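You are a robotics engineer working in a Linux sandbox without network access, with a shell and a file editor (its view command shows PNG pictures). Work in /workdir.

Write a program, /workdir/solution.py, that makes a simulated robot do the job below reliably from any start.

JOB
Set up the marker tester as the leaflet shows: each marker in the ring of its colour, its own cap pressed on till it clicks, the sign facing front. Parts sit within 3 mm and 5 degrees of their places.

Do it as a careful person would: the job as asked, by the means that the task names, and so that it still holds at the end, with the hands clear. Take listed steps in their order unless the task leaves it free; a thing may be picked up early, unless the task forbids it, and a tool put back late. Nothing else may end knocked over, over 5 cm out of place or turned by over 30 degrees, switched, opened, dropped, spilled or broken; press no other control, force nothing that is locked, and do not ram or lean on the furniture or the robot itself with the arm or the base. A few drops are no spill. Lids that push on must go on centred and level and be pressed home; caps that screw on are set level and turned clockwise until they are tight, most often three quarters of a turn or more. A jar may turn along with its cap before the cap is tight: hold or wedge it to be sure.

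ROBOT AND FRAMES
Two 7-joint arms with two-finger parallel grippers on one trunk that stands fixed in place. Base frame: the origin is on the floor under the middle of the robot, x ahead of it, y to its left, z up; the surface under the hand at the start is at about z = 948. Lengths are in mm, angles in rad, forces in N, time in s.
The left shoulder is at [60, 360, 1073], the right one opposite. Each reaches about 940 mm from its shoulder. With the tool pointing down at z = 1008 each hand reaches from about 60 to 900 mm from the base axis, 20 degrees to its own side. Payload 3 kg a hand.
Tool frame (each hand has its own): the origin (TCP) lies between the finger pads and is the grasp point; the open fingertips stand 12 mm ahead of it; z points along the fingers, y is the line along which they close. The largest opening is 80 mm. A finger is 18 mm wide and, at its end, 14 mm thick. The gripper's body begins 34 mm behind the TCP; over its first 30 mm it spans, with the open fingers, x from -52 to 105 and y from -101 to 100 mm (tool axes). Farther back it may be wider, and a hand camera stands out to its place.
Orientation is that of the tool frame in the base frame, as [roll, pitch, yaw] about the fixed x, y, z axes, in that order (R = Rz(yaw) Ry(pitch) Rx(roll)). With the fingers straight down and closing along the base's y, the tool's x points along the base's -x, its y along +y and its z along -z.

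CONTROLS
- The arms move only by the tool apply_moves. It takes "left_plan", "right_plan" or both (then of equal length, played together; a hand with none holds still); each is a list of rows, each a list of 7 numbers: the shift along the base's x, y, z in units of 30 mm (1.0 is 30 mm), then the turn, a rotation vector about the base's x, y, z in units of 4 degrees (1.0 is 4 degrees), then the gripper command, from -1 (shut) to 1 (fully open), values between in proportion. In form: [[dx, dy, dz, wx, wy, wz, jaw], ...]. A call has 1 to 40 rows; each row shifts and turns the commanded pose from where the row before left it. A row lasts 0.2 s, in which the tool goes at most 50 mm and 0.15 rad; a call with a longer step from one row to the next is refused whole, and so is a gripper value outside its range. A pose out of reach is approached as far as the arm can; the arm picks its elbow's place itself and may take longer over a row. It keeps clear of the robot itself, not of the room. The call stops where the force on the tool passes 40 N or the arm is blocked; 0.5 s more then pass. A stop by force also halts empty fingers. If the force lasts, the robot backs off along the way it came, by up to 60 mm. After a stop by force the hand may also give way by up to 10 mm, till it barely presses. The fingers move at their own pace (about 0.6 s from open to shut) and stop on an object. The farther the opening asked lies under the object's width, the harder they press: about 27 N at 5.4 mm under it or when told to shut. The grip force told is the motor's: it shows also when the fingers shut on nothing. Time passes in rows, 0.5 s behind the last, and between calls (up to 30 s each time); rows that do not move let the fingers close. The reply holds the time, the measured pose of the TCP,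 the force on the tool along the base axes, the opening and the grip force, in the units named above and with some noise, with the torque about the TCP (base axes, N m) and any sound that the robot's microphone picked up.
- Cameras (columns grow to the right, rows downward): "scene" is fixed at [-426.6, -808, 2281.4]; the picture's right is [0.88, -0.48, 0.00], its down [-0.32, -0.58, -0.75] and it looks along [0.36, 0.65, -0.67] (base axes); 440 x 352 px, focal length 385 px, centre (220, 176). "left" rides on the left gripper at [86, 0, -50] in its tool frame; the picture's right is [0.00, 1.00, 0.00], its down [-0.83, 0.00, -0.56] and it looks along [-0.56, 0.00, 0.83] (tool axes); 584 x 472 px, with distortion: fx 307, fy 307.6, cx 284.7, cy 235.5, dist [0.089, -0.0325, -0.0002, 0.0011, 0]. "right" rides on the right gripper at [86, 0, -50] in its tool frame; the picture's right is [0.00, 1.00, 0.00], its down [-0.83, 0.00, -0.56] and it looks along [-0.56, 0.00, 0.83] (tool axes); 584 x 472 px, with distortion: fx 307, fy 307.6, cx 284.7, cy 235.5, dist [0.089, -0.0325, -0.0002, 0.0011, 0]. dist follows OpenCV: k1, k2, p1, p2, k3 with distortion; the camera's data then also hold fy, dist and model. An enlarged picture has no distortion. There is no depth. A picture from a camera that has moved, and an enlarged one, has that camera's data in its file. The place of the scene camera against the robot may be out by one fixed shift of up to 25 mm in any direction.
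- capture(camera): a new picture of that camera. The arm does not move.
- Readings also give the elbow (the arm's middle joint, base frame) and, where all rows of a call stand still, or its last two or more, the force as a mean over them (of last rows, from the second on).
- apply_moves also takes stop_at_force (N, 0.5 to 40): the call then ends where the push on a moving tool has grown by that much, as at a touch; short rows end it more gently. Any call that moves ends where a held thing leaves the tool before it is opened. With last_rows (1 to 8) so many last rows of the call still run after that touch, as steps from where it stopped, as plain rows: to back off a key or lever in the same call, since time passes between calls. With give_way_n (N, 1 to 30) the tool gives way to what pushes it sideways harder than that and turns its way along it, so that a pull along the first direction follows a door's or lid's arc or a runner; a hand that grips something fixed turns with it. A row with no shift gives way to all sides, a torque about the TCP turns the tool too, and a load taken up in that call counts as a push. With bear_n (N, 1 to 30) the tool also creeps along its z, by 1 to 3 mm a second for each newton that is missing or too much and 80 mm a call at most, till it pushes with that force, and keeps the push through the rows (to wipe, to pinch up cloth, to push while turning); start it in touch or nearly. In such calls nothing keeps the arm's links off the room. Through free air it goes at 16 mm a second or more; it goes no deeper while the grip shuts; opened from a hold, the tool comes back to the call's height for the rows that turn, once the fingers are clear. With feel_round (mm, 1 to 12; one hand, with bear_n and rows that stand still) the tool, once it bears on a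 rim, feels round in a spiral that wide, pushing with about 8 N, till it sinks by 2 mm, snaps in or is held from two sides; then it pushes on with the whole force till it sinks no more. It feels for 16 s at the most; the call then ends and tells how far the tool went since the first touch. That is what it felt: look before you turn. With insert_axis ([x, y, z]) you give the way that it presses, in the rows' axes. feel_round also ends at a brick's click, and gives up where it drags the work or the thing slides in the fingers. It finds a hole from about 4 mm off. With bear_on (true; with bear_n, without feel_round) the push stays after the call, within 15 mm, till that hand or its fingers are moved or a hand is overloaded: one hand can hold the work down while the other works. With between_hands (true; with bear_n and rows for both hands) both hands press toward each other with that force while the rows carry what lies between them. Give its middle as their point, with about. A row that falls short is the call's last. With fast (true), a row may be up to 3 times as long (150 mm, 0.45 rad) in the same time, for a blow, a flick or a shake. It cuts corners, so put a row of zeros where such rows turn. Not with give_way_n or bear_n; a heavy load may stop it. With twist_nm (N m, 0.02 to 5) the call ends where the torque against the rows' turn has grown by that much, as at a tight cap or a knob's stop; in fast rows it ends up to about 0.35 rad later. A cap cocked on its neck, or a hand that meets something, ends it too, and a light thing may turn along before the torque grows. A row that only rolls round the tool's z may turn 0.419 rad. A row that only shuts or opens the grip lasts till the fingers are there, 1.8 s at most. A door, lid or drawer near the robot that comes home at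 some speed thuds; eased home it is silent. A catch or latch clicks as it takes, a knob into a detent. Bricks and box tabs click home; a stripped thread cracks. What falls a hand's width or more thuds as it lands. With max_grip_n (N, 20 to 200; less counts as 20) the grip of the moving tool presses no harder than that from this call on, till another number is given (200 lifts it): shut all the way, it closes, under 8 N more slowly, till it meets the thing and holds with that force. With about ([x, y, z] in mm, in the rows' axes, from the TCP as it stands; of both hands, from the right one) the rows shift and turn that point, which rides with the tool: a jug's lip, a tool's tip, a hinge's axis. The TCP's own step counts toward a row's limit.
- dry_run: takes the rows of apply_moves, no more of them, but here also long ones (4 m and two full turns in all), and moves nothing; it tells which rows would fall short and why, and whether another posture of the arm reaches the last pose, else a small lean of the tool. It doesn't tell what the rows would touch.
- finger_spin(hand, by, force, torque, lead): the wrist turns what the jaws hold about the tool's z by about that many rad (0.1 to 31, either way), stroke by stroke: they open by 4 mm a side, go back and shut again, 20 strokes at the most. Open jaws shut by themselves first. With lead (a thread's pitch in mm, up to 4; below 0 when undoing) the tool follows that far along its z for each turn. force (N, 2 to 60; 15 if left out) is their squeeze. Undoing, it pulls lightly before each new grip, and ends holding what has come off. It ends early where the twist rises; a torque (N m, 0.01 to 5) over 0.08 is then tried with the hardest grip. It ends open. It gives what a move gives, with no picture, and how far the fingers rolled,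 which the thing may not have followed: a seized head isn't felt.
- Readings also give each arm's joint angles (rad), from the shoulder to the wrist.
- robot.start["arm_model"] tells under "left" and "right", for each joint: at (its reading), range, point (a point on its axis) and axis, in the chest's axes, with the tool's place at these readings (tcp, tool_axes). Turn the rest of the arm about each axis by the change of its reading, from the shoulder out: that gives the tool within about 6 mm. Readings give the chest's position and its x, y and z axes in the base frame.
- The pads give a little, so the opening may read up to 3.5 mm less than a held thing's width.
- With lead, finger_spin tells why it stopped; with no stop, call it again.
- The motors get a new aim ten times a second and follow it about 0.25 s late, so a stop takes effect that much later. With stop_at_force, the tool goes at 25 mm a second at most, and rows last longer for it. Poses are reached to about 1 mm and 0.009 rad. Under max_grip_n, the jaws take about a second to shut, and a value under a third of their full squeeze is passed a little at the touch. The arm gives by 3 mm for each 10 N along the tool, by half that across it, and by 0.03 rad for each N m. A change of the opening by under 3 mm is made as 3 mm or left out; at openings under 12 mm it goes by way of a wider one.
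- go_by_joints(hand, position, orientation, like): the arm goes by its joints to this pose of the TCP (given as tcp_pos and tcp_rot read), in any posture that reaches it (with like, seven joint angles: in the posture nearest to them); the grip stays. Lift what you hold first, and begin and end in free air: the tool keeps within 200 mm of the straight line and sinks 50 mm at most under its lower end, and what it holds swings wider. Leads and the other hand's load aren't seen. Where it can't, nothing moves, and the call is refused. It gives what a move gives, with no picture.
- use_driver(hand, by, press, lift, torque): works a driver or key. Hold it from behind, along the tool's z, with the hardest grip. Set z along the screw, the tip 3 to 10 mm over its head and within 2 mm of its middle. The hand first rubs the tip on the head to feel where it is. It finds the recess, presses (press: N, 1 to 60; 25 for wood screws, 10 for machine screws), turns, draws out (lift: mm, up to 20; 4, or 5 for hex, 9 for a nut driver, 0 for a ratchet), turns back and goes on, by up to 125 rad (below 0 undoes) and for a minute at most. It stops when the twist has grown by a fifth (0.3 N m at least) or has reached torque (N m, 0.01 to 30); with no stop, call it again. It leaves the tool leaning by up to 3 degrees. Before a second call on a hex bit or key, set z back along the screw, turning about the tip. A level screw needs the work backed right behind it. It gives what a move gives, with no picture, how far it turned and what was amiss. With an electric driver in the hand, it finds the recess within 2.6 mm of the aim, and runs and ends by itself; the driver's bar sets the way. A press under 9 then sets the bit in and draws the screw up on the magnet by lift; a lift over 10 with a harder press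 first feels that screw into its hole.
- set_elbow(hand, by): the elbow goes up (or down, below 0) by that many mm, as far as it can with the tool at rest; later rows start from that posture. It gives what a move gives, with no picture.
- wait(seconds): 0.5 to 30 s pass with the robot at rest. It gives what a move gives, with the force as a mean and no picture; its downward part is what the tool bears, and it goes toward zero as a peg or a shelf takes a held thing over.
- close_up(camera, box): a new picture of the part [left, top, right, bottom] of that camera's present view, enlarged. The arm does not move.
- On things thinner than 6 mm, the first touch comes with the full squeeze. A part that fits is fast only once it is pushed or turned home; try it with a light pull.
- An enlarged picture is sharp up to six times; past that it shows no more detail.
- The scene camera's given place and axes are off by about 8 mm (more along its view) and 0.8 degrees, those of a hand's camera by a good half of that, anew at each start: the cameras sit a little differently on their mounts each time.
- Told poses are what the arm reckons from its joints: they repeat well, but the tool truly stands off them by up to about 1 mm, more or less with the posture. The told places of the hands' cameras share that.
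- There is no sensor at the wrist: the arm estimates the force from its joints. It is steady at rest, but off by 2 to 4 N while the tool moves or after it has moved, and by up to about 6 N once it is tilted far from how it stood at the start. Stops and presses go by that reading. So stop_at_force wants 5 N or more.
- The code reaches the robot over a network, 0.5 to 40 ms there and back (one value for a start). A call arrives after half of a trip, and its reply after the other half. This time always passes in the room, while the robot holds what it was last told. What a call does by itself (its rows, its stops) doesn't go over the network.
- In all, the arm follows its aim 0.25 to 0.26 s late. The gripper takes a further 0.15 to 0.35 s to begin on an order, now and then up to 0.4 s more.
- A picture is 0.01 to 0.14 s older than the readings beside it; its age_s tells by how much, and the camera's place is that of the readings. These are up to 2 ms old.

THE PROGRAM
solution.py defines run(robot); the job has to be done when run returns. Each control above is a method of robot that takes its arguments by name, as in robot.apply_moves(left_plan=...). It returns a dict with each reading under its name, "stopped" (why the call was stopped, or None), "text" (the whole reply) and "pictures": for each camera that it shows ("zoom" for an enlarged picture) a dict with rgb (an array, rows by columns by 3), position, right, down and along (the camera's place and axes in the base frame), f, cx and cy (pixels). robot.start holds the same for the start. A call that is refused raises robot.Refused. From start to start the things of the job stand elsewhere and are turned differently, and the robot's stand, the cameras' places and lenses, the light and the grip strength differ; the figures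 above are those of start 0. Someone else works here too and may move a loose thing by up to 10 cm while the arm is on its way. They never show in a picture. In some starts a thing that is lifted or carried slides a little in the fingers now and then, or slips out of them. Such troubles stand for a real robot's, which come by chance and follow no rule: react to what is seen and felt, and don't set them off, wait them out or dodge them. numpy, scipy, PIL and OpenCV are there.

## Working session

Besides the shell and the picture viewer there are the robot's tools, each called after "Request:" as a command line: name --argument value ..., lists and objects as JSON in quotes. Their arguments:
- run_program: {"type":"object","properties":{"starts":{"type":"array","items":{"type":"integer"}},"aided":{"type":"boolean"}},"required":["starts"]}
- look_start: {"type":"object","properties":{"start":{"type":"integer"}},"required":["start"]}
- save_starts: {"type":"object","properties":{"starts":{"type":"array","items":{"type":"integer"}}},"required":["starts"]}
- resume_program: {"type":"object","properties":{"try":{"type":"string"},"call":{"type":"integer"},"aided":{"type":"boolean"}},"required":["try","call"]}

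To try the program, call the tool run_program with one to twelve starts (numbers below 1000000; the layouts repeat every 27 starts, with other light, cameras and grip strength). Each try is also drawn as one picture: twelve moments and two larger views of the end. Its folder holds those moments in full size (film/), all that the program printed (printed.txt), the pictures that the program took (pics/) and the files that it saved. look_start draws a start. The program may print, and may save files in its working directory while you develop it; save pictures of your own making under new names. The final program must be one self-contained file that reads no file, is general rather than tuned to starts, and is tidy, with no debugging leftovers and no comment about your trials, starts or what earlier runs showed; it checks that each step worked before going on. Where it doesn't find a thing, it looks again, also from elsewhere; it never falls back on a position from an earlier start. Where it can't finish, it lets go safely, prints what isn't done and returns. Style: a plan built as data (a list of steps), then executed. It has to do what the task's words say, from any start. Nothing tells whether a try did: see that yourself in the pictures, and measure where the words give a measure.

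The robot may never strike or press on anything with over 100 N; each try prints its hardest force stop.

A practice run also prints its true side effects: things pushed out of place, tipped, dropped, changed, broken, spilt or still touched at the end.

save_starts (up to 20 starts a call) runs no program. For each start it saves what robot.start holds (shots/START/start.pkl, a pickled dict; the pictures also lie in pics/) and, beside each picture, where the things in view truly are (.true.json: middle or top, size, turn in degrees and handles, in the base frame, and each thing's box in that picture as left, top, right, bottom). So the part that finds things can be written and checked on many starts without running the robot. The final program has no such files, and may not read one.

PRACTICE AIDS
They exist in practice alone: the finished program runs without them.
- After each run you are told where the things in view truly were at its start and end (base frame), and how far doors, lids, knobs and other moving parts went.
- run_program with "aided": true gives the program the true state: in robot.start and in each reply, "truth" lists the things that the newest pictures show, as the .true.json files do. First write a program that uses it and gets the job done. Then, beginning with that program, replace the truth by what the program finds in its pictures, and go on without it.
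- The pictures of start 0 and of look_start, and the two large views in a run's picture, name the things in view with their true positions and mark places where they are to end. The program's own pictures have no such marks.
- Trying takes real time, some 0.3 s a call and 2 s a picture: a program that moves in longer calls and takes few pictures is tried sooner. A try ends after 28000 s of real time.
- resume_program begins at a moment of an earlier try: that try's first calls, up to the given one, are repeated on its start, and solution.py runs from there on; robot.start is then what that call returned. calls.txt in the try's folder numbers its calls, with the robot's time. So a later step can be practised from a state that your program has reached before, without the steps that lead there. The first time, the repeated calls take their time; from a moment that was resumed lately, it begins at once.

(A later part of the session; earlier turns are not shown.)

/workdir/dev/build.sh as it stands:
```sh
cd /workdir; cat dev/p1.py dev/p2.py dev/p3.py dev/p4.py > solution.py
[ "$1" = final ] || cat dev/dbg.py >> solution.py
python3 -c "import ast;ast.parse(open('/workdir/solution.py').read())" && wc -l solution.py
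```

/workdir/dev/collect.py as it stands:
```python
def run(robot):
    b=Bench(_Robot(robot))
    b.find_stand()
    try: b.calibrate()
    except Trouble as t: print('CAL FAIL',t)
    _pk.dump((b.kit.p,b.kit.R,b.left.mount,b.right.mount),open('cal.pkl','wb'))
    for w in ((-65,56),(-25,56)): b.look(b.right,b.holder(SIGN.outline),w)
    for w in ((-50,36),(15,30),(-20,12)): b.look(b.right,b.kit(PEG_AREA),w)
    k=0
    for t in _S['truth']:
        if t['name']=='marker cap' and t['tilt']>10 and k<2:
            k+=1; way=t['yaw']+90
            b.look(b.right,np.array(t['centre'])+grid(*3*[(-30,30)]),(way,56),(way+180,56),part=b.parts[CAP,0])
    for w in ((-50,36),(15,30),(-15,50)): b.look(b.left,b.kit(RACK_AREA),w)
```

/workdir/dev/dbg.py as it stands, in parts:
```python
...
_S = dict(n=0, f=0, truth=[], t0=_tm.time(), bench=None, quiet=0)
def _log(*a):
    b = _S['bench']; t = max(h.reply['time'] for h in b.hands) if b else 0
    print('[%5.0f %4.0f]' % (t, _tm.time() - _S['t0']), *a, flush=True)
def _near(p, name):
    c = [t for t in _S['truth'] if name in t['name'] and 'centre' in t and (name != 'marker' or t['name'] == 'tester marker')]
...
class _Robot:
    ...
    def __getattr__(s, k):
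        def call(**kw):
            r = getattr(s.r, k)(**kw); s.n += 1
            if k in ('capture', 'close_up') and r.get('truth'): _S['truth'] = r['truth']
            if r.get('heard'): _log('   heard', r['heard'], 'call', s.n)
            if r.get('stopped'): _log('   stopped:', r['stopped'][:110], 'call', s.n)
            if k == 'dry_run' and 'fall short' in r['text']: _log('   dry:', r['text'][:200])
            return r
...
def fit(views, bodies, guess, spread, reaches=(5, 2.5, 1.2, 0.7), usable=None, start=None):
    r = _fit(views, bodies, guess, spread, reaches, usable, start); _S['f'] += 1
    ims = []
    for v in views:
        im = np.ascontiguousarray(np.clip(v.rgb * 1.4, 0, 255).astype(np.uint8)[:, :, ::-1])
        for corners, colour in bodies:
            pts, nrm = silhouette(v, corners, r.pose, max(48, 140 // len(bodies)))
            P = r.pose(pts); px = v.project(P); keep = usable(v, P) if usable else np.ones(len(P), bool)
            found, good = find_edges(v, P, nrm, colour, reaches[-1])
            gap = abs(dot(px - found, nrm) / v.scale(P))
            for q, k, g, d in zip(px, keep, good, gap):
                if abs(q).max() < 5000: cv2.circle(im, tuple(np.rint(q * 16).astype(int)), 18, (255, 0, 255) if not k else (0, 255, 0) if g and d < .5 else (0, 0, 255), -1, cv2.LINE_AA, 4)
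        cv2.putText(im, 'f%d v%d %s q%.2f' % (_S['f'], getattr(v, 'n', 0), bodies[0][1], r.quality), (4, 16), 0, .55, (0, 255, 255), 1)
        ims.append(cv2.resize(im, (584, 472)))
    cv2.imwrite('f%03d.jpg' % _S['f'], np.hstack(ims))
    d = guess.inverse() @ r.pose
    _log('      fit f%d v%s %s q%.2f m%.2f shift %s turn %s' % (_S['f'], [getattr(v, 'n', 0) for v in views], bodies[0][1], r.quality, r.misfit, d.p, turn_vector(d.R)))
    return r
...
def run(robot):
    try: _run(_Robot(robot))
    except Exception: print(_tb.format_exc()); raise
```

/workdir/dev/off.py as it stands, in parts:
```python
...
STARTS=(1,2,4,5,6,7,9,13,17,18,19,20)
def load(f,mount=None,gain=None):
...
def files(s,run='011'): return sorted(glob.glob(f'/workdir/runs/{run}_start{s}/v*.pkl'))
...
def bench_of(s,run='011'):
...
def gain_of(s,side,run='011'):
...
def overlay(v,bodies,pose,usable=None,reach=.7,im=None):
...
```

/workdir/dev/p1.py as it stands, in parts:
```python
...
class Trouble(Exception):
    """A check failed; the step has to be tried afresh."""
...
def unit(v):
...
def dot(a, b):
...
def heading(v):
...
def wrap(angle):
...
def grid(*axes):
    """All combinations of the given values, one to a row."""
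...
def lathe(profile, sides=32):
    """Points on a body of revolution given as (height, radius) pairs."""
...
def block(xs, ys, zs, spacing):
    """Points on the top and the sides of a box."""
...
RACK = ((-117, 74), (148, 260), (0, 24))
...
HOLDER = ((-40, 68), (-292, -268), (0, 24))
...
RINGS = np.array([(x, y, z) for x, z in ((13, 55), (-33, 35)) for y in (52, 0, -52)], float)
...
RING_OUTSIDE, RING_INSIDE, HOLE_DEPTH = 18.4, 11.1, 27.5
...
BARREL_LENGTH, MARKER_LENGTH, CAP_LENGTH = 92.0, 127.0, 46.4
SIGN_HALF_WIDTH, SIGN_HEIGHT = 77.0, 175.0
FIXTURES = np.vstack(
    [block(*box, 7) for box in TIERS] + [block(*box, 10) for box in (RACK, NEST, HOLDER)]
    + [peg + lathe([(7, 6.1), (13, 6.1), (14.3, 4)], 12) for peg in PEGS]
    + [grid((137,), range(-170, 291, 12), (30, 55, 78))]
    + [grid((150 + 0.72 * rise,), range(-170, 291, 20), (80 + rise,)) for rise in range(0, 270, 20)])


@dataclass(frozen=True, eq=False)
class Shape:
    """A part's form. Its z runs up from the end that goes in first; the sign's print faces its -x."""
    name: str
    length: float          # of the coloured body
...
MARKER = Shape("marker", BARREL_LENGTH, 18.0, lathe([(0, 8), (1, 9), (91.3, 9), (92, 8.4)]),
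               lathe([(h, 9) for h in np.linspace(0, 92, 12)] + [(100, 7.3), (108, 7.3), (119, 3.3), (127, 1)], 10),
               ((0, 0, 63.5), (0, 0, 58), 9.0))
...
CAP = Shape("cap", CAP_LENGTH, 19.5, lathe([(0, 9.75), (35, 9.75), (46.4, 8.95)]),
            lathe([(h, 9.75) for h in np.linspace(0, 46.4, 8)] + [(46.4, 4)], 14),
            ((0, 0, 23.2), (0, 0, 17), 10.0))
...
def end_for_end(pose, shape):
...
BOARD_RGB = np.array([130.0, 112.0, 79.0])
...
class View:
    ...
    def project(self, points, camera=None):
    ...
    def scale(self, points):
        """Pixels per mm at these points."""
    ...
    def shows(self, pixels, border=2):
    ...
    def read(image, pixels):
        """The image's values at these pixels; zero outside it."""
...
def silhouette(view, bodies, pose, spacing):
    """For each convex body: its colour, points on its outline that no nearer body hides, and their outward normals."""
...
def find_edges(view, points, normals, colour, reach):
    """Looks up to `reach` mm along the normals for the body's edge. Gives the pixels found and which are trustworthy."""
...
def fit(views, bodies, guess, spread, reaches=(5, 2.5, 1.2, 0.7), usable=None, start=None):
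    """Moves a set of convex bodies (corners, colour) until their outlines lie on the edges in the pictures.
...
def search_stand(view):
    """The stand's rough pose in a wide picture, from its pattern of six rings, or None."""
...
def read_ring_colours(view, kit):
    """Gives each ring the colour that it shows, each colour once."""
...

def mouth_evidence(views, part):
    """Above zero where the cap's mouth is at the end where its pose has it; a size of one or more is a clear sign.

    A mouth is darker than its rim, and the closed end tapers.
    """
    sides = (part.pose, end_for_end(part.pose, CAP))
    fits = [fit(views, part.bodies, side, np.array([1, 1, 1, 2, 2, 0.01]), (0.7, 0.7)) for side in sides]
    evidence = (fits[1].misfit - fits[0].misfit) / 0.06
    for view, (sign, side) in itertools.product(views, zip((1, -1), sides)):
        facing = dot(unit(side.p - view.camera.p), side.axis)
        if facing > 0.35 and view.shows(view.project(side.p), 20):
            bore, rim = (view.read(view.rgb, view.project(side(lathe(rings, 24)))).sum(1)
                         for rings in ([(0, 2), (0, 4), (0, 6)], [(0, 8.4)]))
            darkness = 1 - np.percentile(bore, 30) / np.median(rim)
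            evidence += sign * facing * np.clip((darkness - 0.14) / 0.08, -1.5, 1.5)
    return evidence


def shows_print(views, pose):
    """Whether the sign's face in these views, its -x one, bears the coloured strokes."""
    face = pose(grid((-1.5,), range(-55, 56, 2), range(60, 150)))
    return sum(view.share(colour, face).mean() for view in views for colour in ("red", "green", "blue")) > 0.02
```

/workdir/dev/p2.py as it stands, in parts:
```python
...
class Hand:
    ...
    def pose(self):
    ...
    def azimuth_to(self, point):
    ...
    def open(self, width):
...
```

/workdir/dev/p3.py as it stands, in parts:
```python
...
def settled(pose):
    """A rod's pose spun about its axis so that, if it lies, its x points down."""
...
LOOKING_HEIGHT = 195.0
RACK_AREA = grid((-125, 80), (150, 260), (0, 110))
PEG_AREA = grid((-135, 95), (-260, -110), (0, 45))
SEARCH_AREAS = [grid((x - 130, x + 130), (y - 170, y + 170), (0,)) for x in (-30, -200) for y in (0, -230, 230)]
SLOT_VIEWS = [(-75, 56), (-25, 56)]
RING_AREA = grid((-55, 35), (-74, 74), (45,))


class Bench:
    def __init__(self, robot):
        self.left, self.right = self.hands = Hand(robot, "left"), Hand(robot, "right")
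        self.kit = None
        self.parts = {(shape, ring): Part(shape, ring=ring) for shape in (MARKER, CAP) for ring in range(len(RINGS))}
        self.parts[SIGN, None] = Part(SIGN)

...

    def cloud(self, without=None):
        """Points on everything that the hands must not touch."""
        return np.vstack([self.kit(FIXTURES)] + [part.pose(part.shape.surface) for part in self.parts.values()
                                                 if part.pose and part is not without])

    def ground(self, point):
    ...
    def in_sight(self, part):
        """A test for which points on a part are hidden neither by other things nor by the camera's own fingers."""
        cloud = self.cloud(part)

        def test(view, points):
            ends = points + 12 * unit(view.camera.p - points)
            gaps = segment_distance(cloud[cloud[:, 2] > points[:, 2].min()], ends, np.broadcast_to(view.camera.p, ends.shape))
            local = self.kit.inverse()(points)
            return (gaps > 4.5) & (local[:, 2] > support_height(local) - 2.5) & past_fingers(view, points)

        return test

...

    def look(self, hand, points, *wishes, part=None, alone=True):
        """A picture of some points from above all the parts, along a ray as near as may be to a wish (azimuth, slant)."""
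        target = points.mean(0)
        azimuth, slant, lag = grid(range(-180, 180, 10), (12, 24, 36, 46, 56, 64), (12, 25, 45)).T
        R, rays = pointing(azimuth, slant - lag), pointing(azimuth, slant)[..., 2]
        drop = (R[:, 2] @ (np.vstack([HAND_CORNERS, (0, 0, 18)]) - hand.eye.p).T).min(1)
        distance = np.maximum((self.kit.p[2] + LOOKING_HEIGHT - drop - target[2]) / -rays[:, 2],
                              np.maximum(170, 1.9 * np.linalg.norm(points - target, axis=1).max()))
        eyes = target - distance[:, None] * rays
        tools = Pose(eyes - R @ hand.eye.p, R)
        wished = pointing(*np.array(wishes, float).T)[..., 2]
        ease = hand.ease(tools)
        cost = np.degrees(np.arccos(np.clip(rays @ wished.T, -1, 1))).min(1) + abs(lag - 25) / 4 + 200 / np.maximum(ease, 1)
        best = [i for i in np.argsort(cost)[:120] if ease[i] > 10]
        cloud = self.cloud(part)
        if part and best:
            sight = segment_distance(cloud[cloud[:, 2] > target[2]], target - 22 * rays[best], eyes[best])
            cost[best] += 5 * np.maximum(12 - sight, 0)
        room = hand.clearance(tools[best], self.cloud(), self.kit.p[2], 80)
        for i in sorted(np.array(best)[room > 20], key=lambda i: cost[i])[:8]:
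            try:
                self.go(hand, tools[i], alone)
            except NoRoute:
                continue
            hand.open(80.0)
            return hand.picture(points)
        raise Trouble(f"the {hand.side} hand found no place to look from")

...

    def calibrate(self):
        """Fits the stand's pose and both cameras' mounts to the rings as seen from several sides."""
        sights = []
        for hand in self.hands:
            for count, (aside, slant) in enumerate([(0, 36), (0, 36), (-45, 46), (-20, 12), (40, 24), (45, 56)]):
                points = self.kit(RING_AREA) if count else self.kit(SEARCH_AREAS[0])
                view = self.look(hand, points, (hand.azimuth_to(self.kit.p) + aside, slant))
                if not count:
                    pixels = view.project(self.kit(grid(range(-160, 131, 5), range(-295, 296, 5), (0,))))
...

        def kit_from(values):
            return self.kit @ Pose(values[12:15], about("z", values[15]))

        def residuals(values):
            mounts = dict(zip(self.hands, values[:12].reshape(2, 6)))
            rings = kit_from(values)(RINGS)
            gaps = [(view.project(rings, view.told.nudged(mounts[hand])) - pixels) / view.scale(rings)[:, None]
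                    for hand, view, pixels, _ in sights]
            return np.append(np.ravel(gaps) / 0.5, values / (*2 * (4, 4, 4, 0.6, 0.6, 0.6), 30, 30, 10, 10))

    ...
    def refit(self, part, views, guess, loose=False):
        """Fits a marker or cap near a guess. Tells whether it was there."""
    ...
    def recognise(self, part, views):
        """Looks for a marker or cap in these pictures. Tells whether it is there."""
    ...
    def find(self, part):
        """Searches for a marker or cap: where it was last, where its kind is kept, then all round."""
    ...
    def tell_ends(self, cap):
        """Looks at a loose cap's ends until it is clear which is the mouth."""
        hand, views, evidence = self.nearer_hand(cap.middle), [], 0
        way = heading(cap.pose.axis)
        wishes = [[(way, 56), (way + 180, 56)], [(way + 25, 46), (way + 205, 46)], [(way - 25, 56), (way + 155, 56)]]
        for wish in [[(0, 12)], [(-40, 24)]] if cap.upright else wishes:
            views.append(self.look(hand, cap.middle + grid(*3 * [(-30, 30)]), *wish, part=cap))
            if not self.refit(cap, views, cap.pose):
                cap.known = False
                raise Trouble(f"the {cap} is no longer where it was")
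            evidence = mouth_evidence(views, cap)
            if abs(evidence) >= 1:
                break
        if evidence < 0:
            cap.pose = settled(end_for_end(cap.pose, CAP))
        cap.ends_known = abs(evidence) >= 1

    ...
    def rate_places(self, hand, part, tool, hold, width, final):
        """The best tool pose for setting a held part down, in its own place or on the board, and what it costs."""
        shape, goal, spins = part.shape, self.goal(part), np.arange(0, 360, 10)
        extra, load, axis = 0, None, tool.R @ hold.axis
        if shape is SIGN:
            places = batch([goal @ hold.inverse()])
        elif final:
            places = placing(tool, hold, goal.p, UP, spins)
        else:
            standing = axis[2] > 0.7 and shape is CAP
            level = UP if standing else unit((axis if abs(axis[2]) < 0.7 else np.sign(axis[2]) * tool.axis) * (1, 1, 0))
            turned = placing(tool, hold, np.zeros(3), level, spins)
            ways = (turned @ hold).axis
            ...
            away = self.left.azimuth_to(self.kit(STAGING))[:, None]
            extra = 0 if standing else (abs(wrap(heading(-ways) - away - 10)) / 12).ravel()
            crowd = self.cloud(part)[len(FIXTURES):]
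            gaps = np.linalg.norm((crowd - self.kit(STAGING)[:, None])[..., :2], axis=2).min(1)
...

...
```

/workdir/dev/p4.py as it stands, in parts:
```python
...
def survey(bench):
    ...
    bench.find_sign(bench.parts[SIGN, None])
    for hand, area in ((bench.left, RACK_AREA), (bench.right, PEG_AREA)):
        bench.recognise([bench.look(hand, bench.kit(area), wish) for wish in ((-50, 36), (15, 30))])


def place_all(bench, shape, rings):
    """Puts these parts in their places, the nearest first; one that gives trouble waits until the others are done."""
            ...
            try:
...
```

```bash
cd /workdir && cat > /tmp/t5.py <<'E'
exec(open('/workdir/dev/off.py').read())
ims=[]
for s in STARTS:
    b=bench_of(s);fs=files(s);gr=gain_of(s,'right')
    R=[load(f,gain=gr) for f in fs[15:18]]
    for i in range(6): b.recognise(b.parts[CAP,i],R[:2])
    truth=[t for t in R[-1].truth if t['name']=='marker cap' and t['tilt']>10]
    out=[]
    for i in range(6):
        p=b.parts[CAP,i]
        if p.upright: continue
        t=min(truth,key=lambda t:np.linalg.norm(t['centre']-p.middle))
        if abs(wrap(heading(p.pose.axis)-t['yaw']-90))>90: p.pose=settled(end_for_end(p.pose,CAP))
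        out.append('%s wide %.1f'%(p.colour,mouth_evidence(R[:2],p)))
    for f in fs[18:-3]:
        v=load(f,gain=gr)
        p=min((b.parts[CAP,i] for i in range(6)),key=lambda p:np.linalg.norm(v.project(p.middle)-(292,236)))
        old=p.pose;r=fit([v],p.bodies,p.pose,np.array((0.4, 3, 3, 6, 0.7, 0.01)),usable=b.in_sight(p));ok=b.refit(p,[v],p.pose)
        fa=dot(unit(p.pose.p-v.camera.p),p.pose.axis)
        sides = (p.pose, end_for_end(p.pose, CAP))
        fits = [fit([v], p.bodies, side, np.array([1, 1, 1, 2, 2, 0.01]), (0.7, 0.7)) for side in sides]
        e=mouth_evidence([v],p)
        out.append('[%s q%.2f facing %.1f taper %.1f ev %.1f]'%(p.colour,r.quality,fa,(fits[1].misfit - fits[0].misfit) / 0.06,e))
        im=overlay(v,p.bodies,p.pose,b.in_sight(p));cv2.putText(im,'%d %.1f'%(s,e),(5,40),0,1.3,(0,255,255),3);ims.append(cv2.resize(im,(292,236),interpolation=cv2.INTER_AREA))
    print(s,' '.join(out))
while len(ims)%6: ims.append(0*ims[0])
cv2.imwrite('/tmp/m.png',np.vstack([np.hstack(ims[i:i+6]) for i in range(0,len(ims),6)]))
E
python3 /tmp/t5.py
```

```text
1 blue wide 2.3 black wide -0.1 red wide 0.2 orange wide 2.4 [red q0.87 facing -0.8 taper 2.8 ev 3.5] [orange q0.91 facing 0.8 taper 4.0 ev 5.3]
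2 blue wide -2.0 [blue q0.85 facing -0.8 taper -2.5 ev -3.7]
4 purple wide 1.0 red wide -0.7 [red q0.31 facing 0.8 taper -1.0 ev -2.2] [purple q0.91 facing 0.8 taper 3.7 ev 4.9]
5 blue wide 0.4 red wide -0.2 [red q0.00 facing 0.8 taper 0.0 ev -1.2] [blue q0.00 facing 0.8 taper 0.0 ev -1.2]
6 purple wide 0.1 orange wide 1.6 green wide 1.3 [orange q0.00 facing 0.8 taper 0.0 ev -1.2] [green q0.87 facing 0.8 taper 1.6 ev 2.8]
7 blue wide -2.4 purple wide -1.1 green wide 1.7 [green q0.00 facing 0.8 taper 0.0 ev -1.2] [blue q0.79 facing -0.9 taper -3.5 ev -4.7]
9 blue wide 0.7 purple wide -0.6 black wide -0.3 [blue q0.00 facing 0.8 taper 0.0 ev -1.2] [purple q0.77 facing 0.8 taper -2.0 ev -2.9]
13 blue wide -0.7 purple wide 2.0 [blue q0.79 facing 0.8 taper -2.5 ev -3.2] [purple q0.96 facing 0.8 taper 3.2 ev 4.4]
17 blue wide 1.8 purple wide 0.5 [blue q0.93 facing -0.8 taper 2.5 ev 1.5] [purple q0.87 facing 0.8 taper 2.2 ev 3.5]
18 purple wide 1.1 black wide -1.3 green wide -0.6 [green q0.82 facing 0.8 taper -2.4 ev -3.6] [purple q0.91 facing -0.9 taper 3.5 ev 4.3]
19 purple wide 1.3 green wide 0.7 [green q0.83 facing -0.9 taper 3.2 ev 4.4] [purple q0.93 facing -0.9 taper 4.2 ev 5.2]
20 black wide 1.6 orange wide -2.1 [orange q0.70 facing -0.8 taper -2.1 ev -3.3] [black q0.72 facing 0.8 taper -2.8 ev -4.0]
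```

View /tmp/m.png

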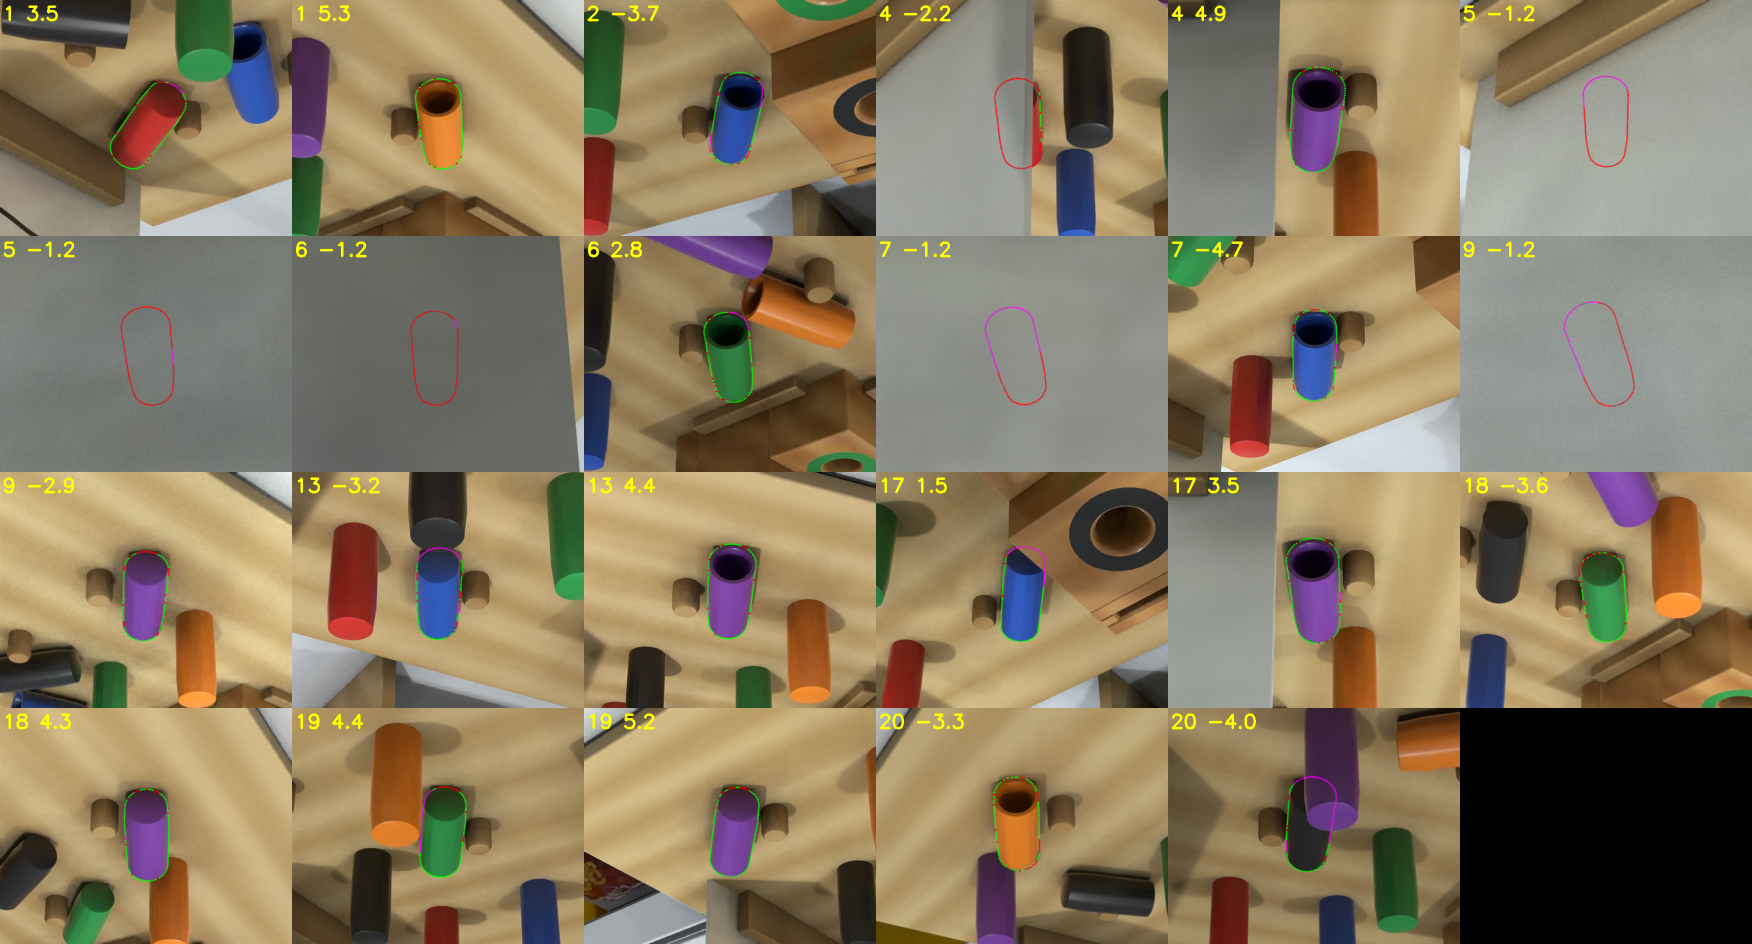

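```bash
cd /workdir && cat > /tmp/t6.py <<'E'
exec(open('/workdir/dev/off.py').read())
ims=[]
for s,idx in ((20,(15,16,17,19)),(18,(15,16,17,18)),(1,(15,16,17,18))):
    b=bench_of(s);fs=files(s);gr=gain_of(s,'right')
    R=[load(f,gain=gr) for f in fs[15:18]]
    for i in range(6): b.recognise(b.parts[CAP,i],R[:2])
    p=b.parts[CAP,2]
    for k in idx:
        v=load(fs[k],gain=gr);c=v.project(p.middle);h=34*v.scale(p.middle)
        M=np.array([[160/h,0,160-160/h*c[0]],[0,160/h,160-160/h*c[1]]])
        im=cv2.warpAffine(np.uint8(255*np.clip(v.rgb/160,0,1)**.6)[:,:,::-1],M,(320,320),flags=cv2.INTER_CUBIC);ims.append(im)
cv2.imwrite('/tmp/m.png',np.vstack([np.hstack(ims[i:i+4]) for i in range(0,len(ims),4)]))
E
python3 /tmp/t6.py
```

```text
(no output)
```

View /tmp/m.png

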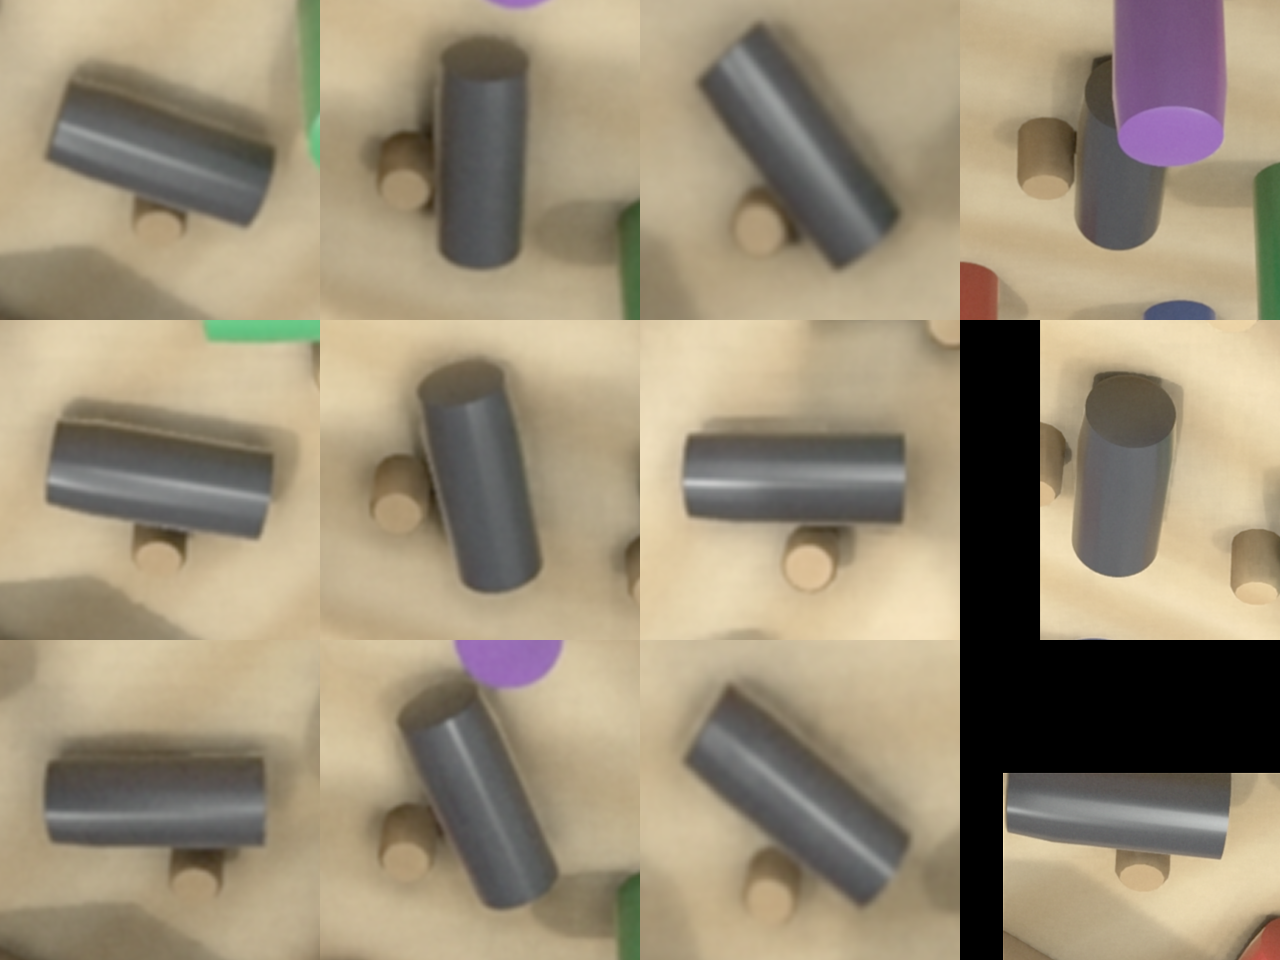

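```bash
cd /workdir && python3 - <<'E'
p=open('dev/p1.py').read()
old=p[p.index('def mouth_evidence('):p.index('def shows_print(')]
new='''def mouth_evidence(views, part, usable):
    """Above zero where the cap's mouth is at the end where its pose has it; a size of one or more is a clear sign.

    A mouth is darker than its rim, and the closed end tapers.
    """
    sides = (part.pose, end_for_end(part.pose, CAP))
    fits = [fit(views, part.bodies, side, np.array([1, 1, 1, 2, 2, 0.01]), (0.7, 0.7), usable) for side in sides]
    evidence = (fits[1].misfit - fits[0].misfit) / 0.1
    for view, (sign, side) in itertools.product(views, zip((1, -1), sides)):
        facing = dot(unit(side.p - view.camera.p), side.axis)
        bore, rim = side(lathe([(0, 2), (0, 4), (0, 6)], 24)), side(lathe([(0, 8.4)], 24))
        if facing > 0.35 and view.shows(view.project(side.p), 20) and usable(view, bore).mean() > 0.8:
            bore, rim = (view.read(view.rgb, view.project(points)).sum(1) for points in (bore, rim))
            darkness = 1 - np.percentile(bore, 30) / np.median(rim)
            evidence += sign * facing * np.clip((darkness - 0.14) / 0.1, -1, 1)
    return evidence


'''
p=p.replace(old,new)
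p=p.replace('''

@dataclass(frozen=True, eq=False)
class Shape:''','''STORES = np.vstack([block(*RACK[:2], (0, MARKER_LENGTH), 14), block((-66, 94), HOLDER[1], (0, SIGN_HEIGHT), 14)])


@dataclass(frozen=True, eq=False)
class Shape:''')
p=p.replace("270, 20)])\nSTORES","270, 20)])\nSTORES")
open('dev/p1.py','w').write(p)

p=open('dev/p3.py').read()
p=p.replace("evidence = mouth_evidence(views, cap)","evidence = mouth_evidence(views, cap, self.in_sight(cap))")
p=p.replace("        self.kit = None\n","        self.kit, self.surveyed = None, False\n")
p=p.replace('''    def cloud(self, without=None):
        """Points on everything that the hands must not touch."""
        return np.vstack([self.kit(FIXTURES)] + [part.pose(part.shape.surface) for part in self.parts.values()
                                                 if part.pose and part is not without])
''','''    def seen_parts(self, without=None):
        return np.vstack([np.zeros((0, 3))] + [part.pose(part.shape.surface) for part in self.parts.values()
                                               if part.pose and part is not without])

    def cloud(self, without=None):
        """Points on everything that the hands must not touch; until the survey is over, the stores count as full."""
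        return np.vstack([self.kit(FIXTURES), self.seen_parts(without)] + [self.kit(STORES)] * (not self.surveyed))
''')
p=p.replace("        cloud = self.cloud(part)\n\n        def test","        cloud = np.vstack([self.kit(FIXTURES), self.seen_parts(part)])\n\n        def test")
p=p.replace("crowd = self.cloud(part)[len(FIXTURES):]","crowd = self.seen_parts(part)")
p=p.replace("def look(self, hand, points, *wishes, part=None, alone=True):","def look(self, hand, points, *wishes, part=None, alone=True, height=LOOKING_HEIGHT):")
p=p.replace('''"""A picture of some points from above all the parts, along a ray as near as may be to a wish (azimuth, slant)."""''','''"""A picture of some points from above a height, along a ray as near as may be to a wish (azimuth, slant)."""''')
p=p.replace('''(self.kit.p[2] + LOOKING_HEIGHT - drop - target[2]) / -rays[:, 2],
                              np.maximum(170, 1.9 * np.linalg.norm(points - target, axis=1).max()))''','''(self.kit.p[2] + height - drop - target[2]) / -rays[:, 2],
                              1.7 * np.linalg.norm(points - target, axis=1).max())''')
old=p[p.index("    def calibrate(self):"):p.index("        def kit_from(values):")]
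new='''    def balance_colours(self, hand):
        view = self.look(hand, self.kit(SEARCH_AREAS[0]), (hand.azimuth_to(self.kit.p), 36))
        pixels = view.project(self.kit(grid(range(-160, 131, 5), range(-295, 296, 5), (0,))))
        board = view.read(view.rgb, pixels[view.shows(pixels)])
        lit = board[np.argsort(board[:, 1])][int(0.7 * len(board)):int(0.9 * len(board))]
        hand.gain = hand.gain * BOARD_RGB / np.median(lit, axis=0)

    def calibrate(self):
        """Fits the stand's pose and both cameras' mounts to the rings as seen from several sides, far and near."""
        sights = []
        for hand in self.hands:
            self.balance_colours(hand)
            for aside, slant, height in RING_VIEWS:
                view = self.look(hand, self.kit(RING_AREA), (hand.azimuth_to(self.kit.p) + aside, slant), height=height)
                rough = search_stand(view)
                if not rough:
                    continue
                colours = read_ring_colours(view, rough)
                rings = [(lathe([(0, RING_OUTSIDE)], 64) + ring, colour) for ring, colour in zip(RINGS, colours)]
                found = fit([view], rings, rough, np.array([8, 8, 8, 2, 2, 3]), usable=past_fingers)
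                if found.quality > 0.6:
                    sights.append((hand, view, view.project(found.pose(RINGS)), colours))
            if sum(sight[0] is hand for sight in sights) < 4:
                raise Trouble(f"the {hand.side} camera did not see the rings well enough")

'''
p=p.replace(old,new)
p=p.replace("(4, 4, 4, 0.6, 0.6, 0.6), 30","(5, 5, 10, 0.7, 0.7, 0.7), 30")
p=p.replace("RING_AREA = grid((-55, 35), (-74, 74), (45,))\n","RING_AREA = grid((-55, 35), (-74, 74), (45,))\nRING_VIEWS = [(0, 24, 280), (-45, 46, 195), (-25, 46, 95), (0, 12, 95), (30, 36, 95), (45, 56, 195)]    # aside, slant, height\n")
open('dev/p3.py','w').write(p)

p=open('dev/p4.py').read()
old=p[p.index("    for hand, area in ((bench.left, RACK_AREA)"):p.index("def place_all(")]
new='''    for shape, hand, area, wishes in ((CAP, bench.right, PEG_AREA, ((-50, 36), (15, 30))),
                                      (MARKER, bench.left, RACK_AREA, ((-50, 36), (-15, 50)))):
        views = [bench.look(hand, bench.kit(area), wish) for wish in wishes]
        parts = [part for part in bench.parts.values() if part.shape is shape]
        for part in 2 * parts:
            if not part.known:
                bench.recognise(part, views)
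    for part in bench.parts.values():
        if not part.known:
            bench.find(part)
    bench.surveyed = True


'''
p=p.replace(old,new)
open('dev/p4.py','w').write(p)

p=open('dev/dbg.py').read()
p=p.replace('''    print('[%5.0f %4.0f]' % (t, _tm.time() - _S['t0']), *a, flush=True)
''','''    with open('log.txt', 'a') as fh: _print('[%5.0f %4.0f]' % (t, _tm.time() - _S['t0']), *a, file=fh)
_print = print
class _Abort(BaseException): pass
def print(*a):
    _log('PRINT', *a); _print(*a, flush=True); _S['quiet'] += 1
    if _S['quiet'] > 8: raise _Abort()
''')
p=p.replace("            r = getattr(s.r, k)(**kw); s.n += 1\n","            if _tm.time() - _S['t0'] > 2400: raise _Abort()\n            r = getattr(s.r, k)(**kw); s.n += 1\n")
old=p[p.index("        for corners, colour in bodies:"):p.index("            for q, k, g, d in zip")]
new='''        ev = np.vstack([c for c, _ in bodies])
        for colour, pts, nrm in silhouette(v, bodies, r.pose, np.linalg.norm(np.ptp(ev, axis=0)) / 60):
            if not len(pts): continue
            P = r.pose(pts); px = v.project(P); keep = usable(v, P) if usable else np.ones(len(P), bool)
            found, good = find_edges(v, P, nrm, colour, reaches[-1])
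            gap = abs(dot(px - found, nrm) / (v.scale(P) + 1.3))
'''
p=p.replace(old,new)
p=p.replace("    except Exception: print(_tb.format_exc()); raise","    except _Abort: _print('ABORTED'); raise RuntimeError('abort')\n    except Exception: _log(_tb.format_exc()); raise")
open('dev/dbg.py','w').write(p)
E
grep -n "STORES" dev/p1.py; sh dev/build.sh; rm -rf runs/011_*/pics runs/011_*/film runs/010_start0/pics; df -h /workdir | tail -1; du -sh runs
```

```text
146:STORES = np.vstack([block(*RACK[:2], (0, MARKER_LENGTH), 14), block((-66, 94), HOLDER[1], (0, SIGN_HEIGHT), 14)])
1465 solution.py
/dev/vda        252G  1.9G   80G   3% /
355M	runs
```

Request:
run_program --starts '[0,3]' --aided true

```text
start 0: the program crashed; ended at 380 s after 286 calls; force stops 2, the hardest at 44 N; side effects: none; picture: runs/012_start0/film.png
truly, at the start (base frame, mm): tester marker middle [790.0, 235.0, 1022.0], turned -90.0 degrees; tester marker middle [720.0, 235.0, 1022.0], turned -90.0 degrees; tester marker middle [790.0, 295.0, 1022.0], turned -90.0 degrees; tester marker middle [650.0, 235.0, 1022.0], turned -90.0 degrees; tester marker middle [720.0, 295.0, 1022.0], turned -90.0 degrees; tester marker middle [650.0, 295.0, 1022.0], turned -90.0 degrees; marker sign middle [755.0, -221.0, 1046.0], turned 180.0 degrees; marker cap middle [773.0, -155.0, 969.0], turned 0.0 degrees; marker cap middle [638.0, -114.0, 969.0], turned -88.0 degrees; marker cap middle [720.0, -95.0, 982.0], turned -90.0 degrees; marker cap middle [790.0, -95.0, 982.0], turned -90.0 degrees; marker cap middle [650.0, -155.0, 982.0], turned -90.0 degrees; marker cap middle [720.0, -155.0, 982.0], turned -90.0 degrees; kitchen scale tare button middle [619.0, 530.0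, 967.0], slid to -0.0 (shut 0.0, open 2.0); marker kit board middle [725.0, 60.0, 965.0], turned -90.0 degrees; wooden marker stand middle [741.0, 60.0, 986.0], turned -90.0 degrees
truly, at the end (base frame, mm): tester marker middle [790.0, 235.0, 1022.0], turned -90.0 degrees; tester marker middle [720.0, 235.0, 1022.0], turned -90.0 degrees; tester marker middle [790.0, 295.0, 1022.0], turned -90.0 degrees; tester marker middle [754.0, 112.0, 1050.0], turned -129.0 degrees; tester marker middle [608.0, 88.0, 969.0], turned 142.0 degrees; tester marker middle [979.0, 120.0, 957.0], turned 174.0 degrees; marker sign middle [755.0, -221.0, 1046.0], turned 180.0 degrees; marker cap middle [774.0, -155.0, 969.0], turned 0.0 degrees; marker cap middle [638.0, -116.0, 968.0], turned -88.0 degrees; marker cap middle [720.0, -95.0, 982.0], turned -90.0 degrees; marker cap middle [754.0, 112.0, 1102.0], turned -100.0 degrees; marker cap middle [640.0, 128.0, 969.0], turned 142.0 degrees; marker cap middle [984.0, 172.0, 958.0], turned 174.0 degrees; wooden marker stand middle [741.0, 60.0, 986.0], turned -90.0 degrees; marker kit board middle [725.0, 60.0, 965.0], turned -90.0 degrees; notes kit board middle [550.0, 143.0, 706.0], turned -90.0 degrees
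truly, parts that move: kitchen scale tare button slides from 0 (shut) to 2 (open) mm: -0 at the start, -0 to -0 on the way, -0 at the end
e: the purple cap slipped out of the fingers
ABORTED
Traceback (most recent call last):
  File "solution.py", line 1346, in place_all
    put_in_place(bench, part)
    ~~~~~~~~~~~~^^^^^^^^^^^^^
  File "solution.py", line 1436, in g
    r = f(*a, **k)
  File "solution.py", line 1292, in put_in_place
    bench.tell_ends(part)
    ~~~~~~~~~~~~~~~^^^^^^
  File "solution.py", line 1436, in g
    r = f(*a, **k)
  File "solution.py", line 1027, in tell_ends
    raise Trouble(f"the {cap} is no longer where it was")
<run_path>.Trouble: the purple cap is no longer where it was

During handling of the above exception, another exception occurred:

Traceback (most recent call last):
  File "solution.py", line 1312, in make_safe
    set_down(bench, hand, place)
    ~~~~~~~~^^^^^^^^^^^^^^^^^^^^
  File "solution.py", line 1177, in set_down
    hand.feel(place.raised(-1.2), TOUCH)
    ~~~~~~~~~^^^^^^^^^^^^^^^^^^^^^^^^^^^
  File "solution.py", line 1436, in g
    r = f(*a, **k)
  File "solution.py", line 650, in feel
    return self.play(self.between(self.aim, goal, 4.5, 3), stop_at_force=force)
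           ~~~~~~~~~^^^^^^^^^^^^^^^^^^^^^^^^^^^^^^^^^^^^^^^^^^^^^^^^^^^^^^^^^^^
  File "solution.py", line 629, in play
    raise Trouble(f"the {part} slipped out of the fingers")
<run_path>.Trouble: the purple cap slipped out of the fingers

During handling of the above exception, another exception occurred:

Traceback (most recent call last):
  File "solution.py", line 1463, in run
    try: _run(_Robot(robot))
         ~~~~^^^^^^^^^^^^^^^
  File "solution.py", line 1367, in run
    step(bench, *details)
    ~~~~^^^^^^^^^^^^^^^^^
  File "solution.py", line 1349, in place_all
    make_safe(bench)
    ~~~~~~~~~^^^^^^^
  File "solution.py", line 1316, in make_safe
    print("While making safe:", trouble)
    ~~~~~^^^^^^^^^^^^^^^^^^^^^^^^^^^^^^^
  File "solution.py", line 1383, in print
    if _S['quiet'] > 8: raise _Abort()
                        ^^^^^^^^^^^^^^
<run_path>._Abort

During handling of the above exception, another exception occurred:

Traceback (most recent call last):
  File "solution.py", line 1464, in run
    except _Abort: _print('ABORTED'); raise RuntimeError('abort')
                                      ^^^^^^^^^^^^^^^^^^^^^^^^^^^
RuntimeError: abort

start 3: the program crashed; ended at 304 s after 237 calls; force stops 4, the hardest at 52 N; side effects: tester cap black is still touched; picture: runs/012_start3/film.png
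truly, at the start (base frame, mm): tester marker middle [790.0, 285.0, 1022.0], turned -90.0 degrees; tester marker middle [720.0, 285.0, 1022.0], turned -90.0 degrees; tester marker middle [790.0, 345.0, 1022.0], turned -90.0 degrees; tester marker middle [650.0, 285.0, 1022.0], turned -90.0 degrees; tester marker middle [720.0, 345.0, 1022.0], turned -90.0 degrees; tester marker middle [650.0, 345.0, 1022.0], turned -90.0 degrees; marker sign middle [755.0, -172.0, 1046.0], turned 180.0 degrees; marker cap middle [790.0, -105.0, 982.0], turned -90.0 degrees; marker cap middle [650.0, -45.0, 982.0], turned -90.0 degrees; marker cap middle [720.0, -45.0, 982.0], turned -90.0 degrees; marker cap middle [790.0, -45.0, 982.0], turned -90.0 degrees; marker cap middle [650.0, -105.0, 982.0], turned -90.0 degrees; marker cap middle [720.0, -105.0, 982.0], turned -90.0 degrees
truly, at the end (base frame, mm): tester marker middle [790.0, 285.0, 1022.0], turned -90.0 degrees; tester marker middle [720.0, 285.0, 1022.0], turned -90.0 degrees; tester marker middle [790.0, 345.0, 1022.0], turned -90.0 degrees; tester marker middle [754.0, 162.0, 1050.0], turned -99.0 degrees; tester marker middle [754.0, 110.0, 1050.0], turned -79.0 degrees; tester marker middle [624.0, 205.0, 1020.0], turned -105.0 degrees; marker sign middle [755.0, -172.0, 1046.0], turned 180.0 degrees; marker cap middle [790.0, -105.0, 982.0], turned -90.0 degrees; marker cap middle [650.0, -45.0, 982.0], turned -90.0 degrees; marker cap middle [720.0, -45.0, 982.0], turned -90.0 degrees; marker cap middle [754.0, 162.0, 1102.0], turned -109.0 degrees; marker cap middle [754.0, 110.0, 1102.0], turned -60.0 degrees; marker cap middle [610.0, 190.0, 1068.0], turned -85.0 degrees; marker kit board middle [725.0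, 110.0, 965.0], turned -90.0 degrees; wooden marker stand middle [741.0, 110.0, 986.0], turned -90.0 degrees; notes kit board middle [550.0, 192.0, 706.0], turned -90.0 degrees
truly, parts that move: kitchen scale tare button slides from 0 (shut) to 2 (open) mm: -0 at the start, -0 to -0 on the way, -0 at the end
m after the stop); the commanded pose is now the measured one
ABORTED
Traceback (most recent call last):
  File "solution.py", line 1346, in place_all
    put_in_place(bench, part)
    ~~~~~~~~~~~~^^^^^^^^^^^^^
  File "solution.py", line 1436, in g
    r = f(*a, **k)
  File "solution.py", line 1287, in put_in_place
    raise Trouble(f"the {part} has no marker to go on")
<run_path>.Trouble: the black cap has no marker to go on

During handling of the above exception, another exception occurred:

Traceback (most recent call last):
  File "solution.py", line 1312, in make_safe
    set_down(bench, hand, place)
    ~~~~~~~~^^^^^^^^^^^^^^^^^^^^
  File "solution.py", line 1176, in set_down
    bench.go(hand, place.raised(APPROACH))
    ~~~~~~~~^^^^^^^^^^^^^^^^^^^^^^^^^^^^^^
  File "solution.py", line 882, in go
    return hand.follow(route[1:], [leg(a, b)[1] for a, b in zip(route, route[1:])])
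           ~~~~~~~~~~~^^^^^^^^^^^^^^^^^^^^^^^^^^^^^^^^^^^^^^^^^^^^^^^^^^^^^^^^^^^^^
  File "solution.py", line 641, in follow
    raise Trouble(f"the {self.side} hand was stopped on its way: {self.reply['stopped']}")
<run_path>.Trouble: the right hand was stopped on its way: stopped in row 3 (right hand): the force on the tool passed its limit at 43 N (the readings are from after the stop); the commanded pose is now the measured one

During handling of the above exception, another exception occurred:

Traceback (most recent call last):
  File "solution.py", line 1463, in run
    try: _run(_Robot(robot))
         ~~~~^^^^^^^^^^^^^^^
  File "solution.py", line 1367, in run
    step(bench, *details)
    ~~~~^^^^^^^^^^^^^^^^^
  File "solution.py", line 1349, in place_all
    make_safe(bench)
    ~~~~~~~~~^^^^^^^
  File "solution.py", line 1316, in make_safe
    print("While making safe:", trouble)
    ~~~~~^^^^^^^^^^^^^^^^^^^^^^^^^^^^^^^
  File "solution.py", line 1383, in print
    if _S['quiet'] > 8: raise _Abort()
                        ^^^^^^^^^^^^^^
<run_path>._Abort

During handling of the above exception, another exception occurred:

Traceback (most recent call last):
  File "solution.py", line 1464, in run
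    except _Abort: _print('ABORTED'); raise RuntimeError('abort')
                                      ^^^^^^^^^^^^^^^^^^^^^^^^^^^
RuntimeError: abort
```

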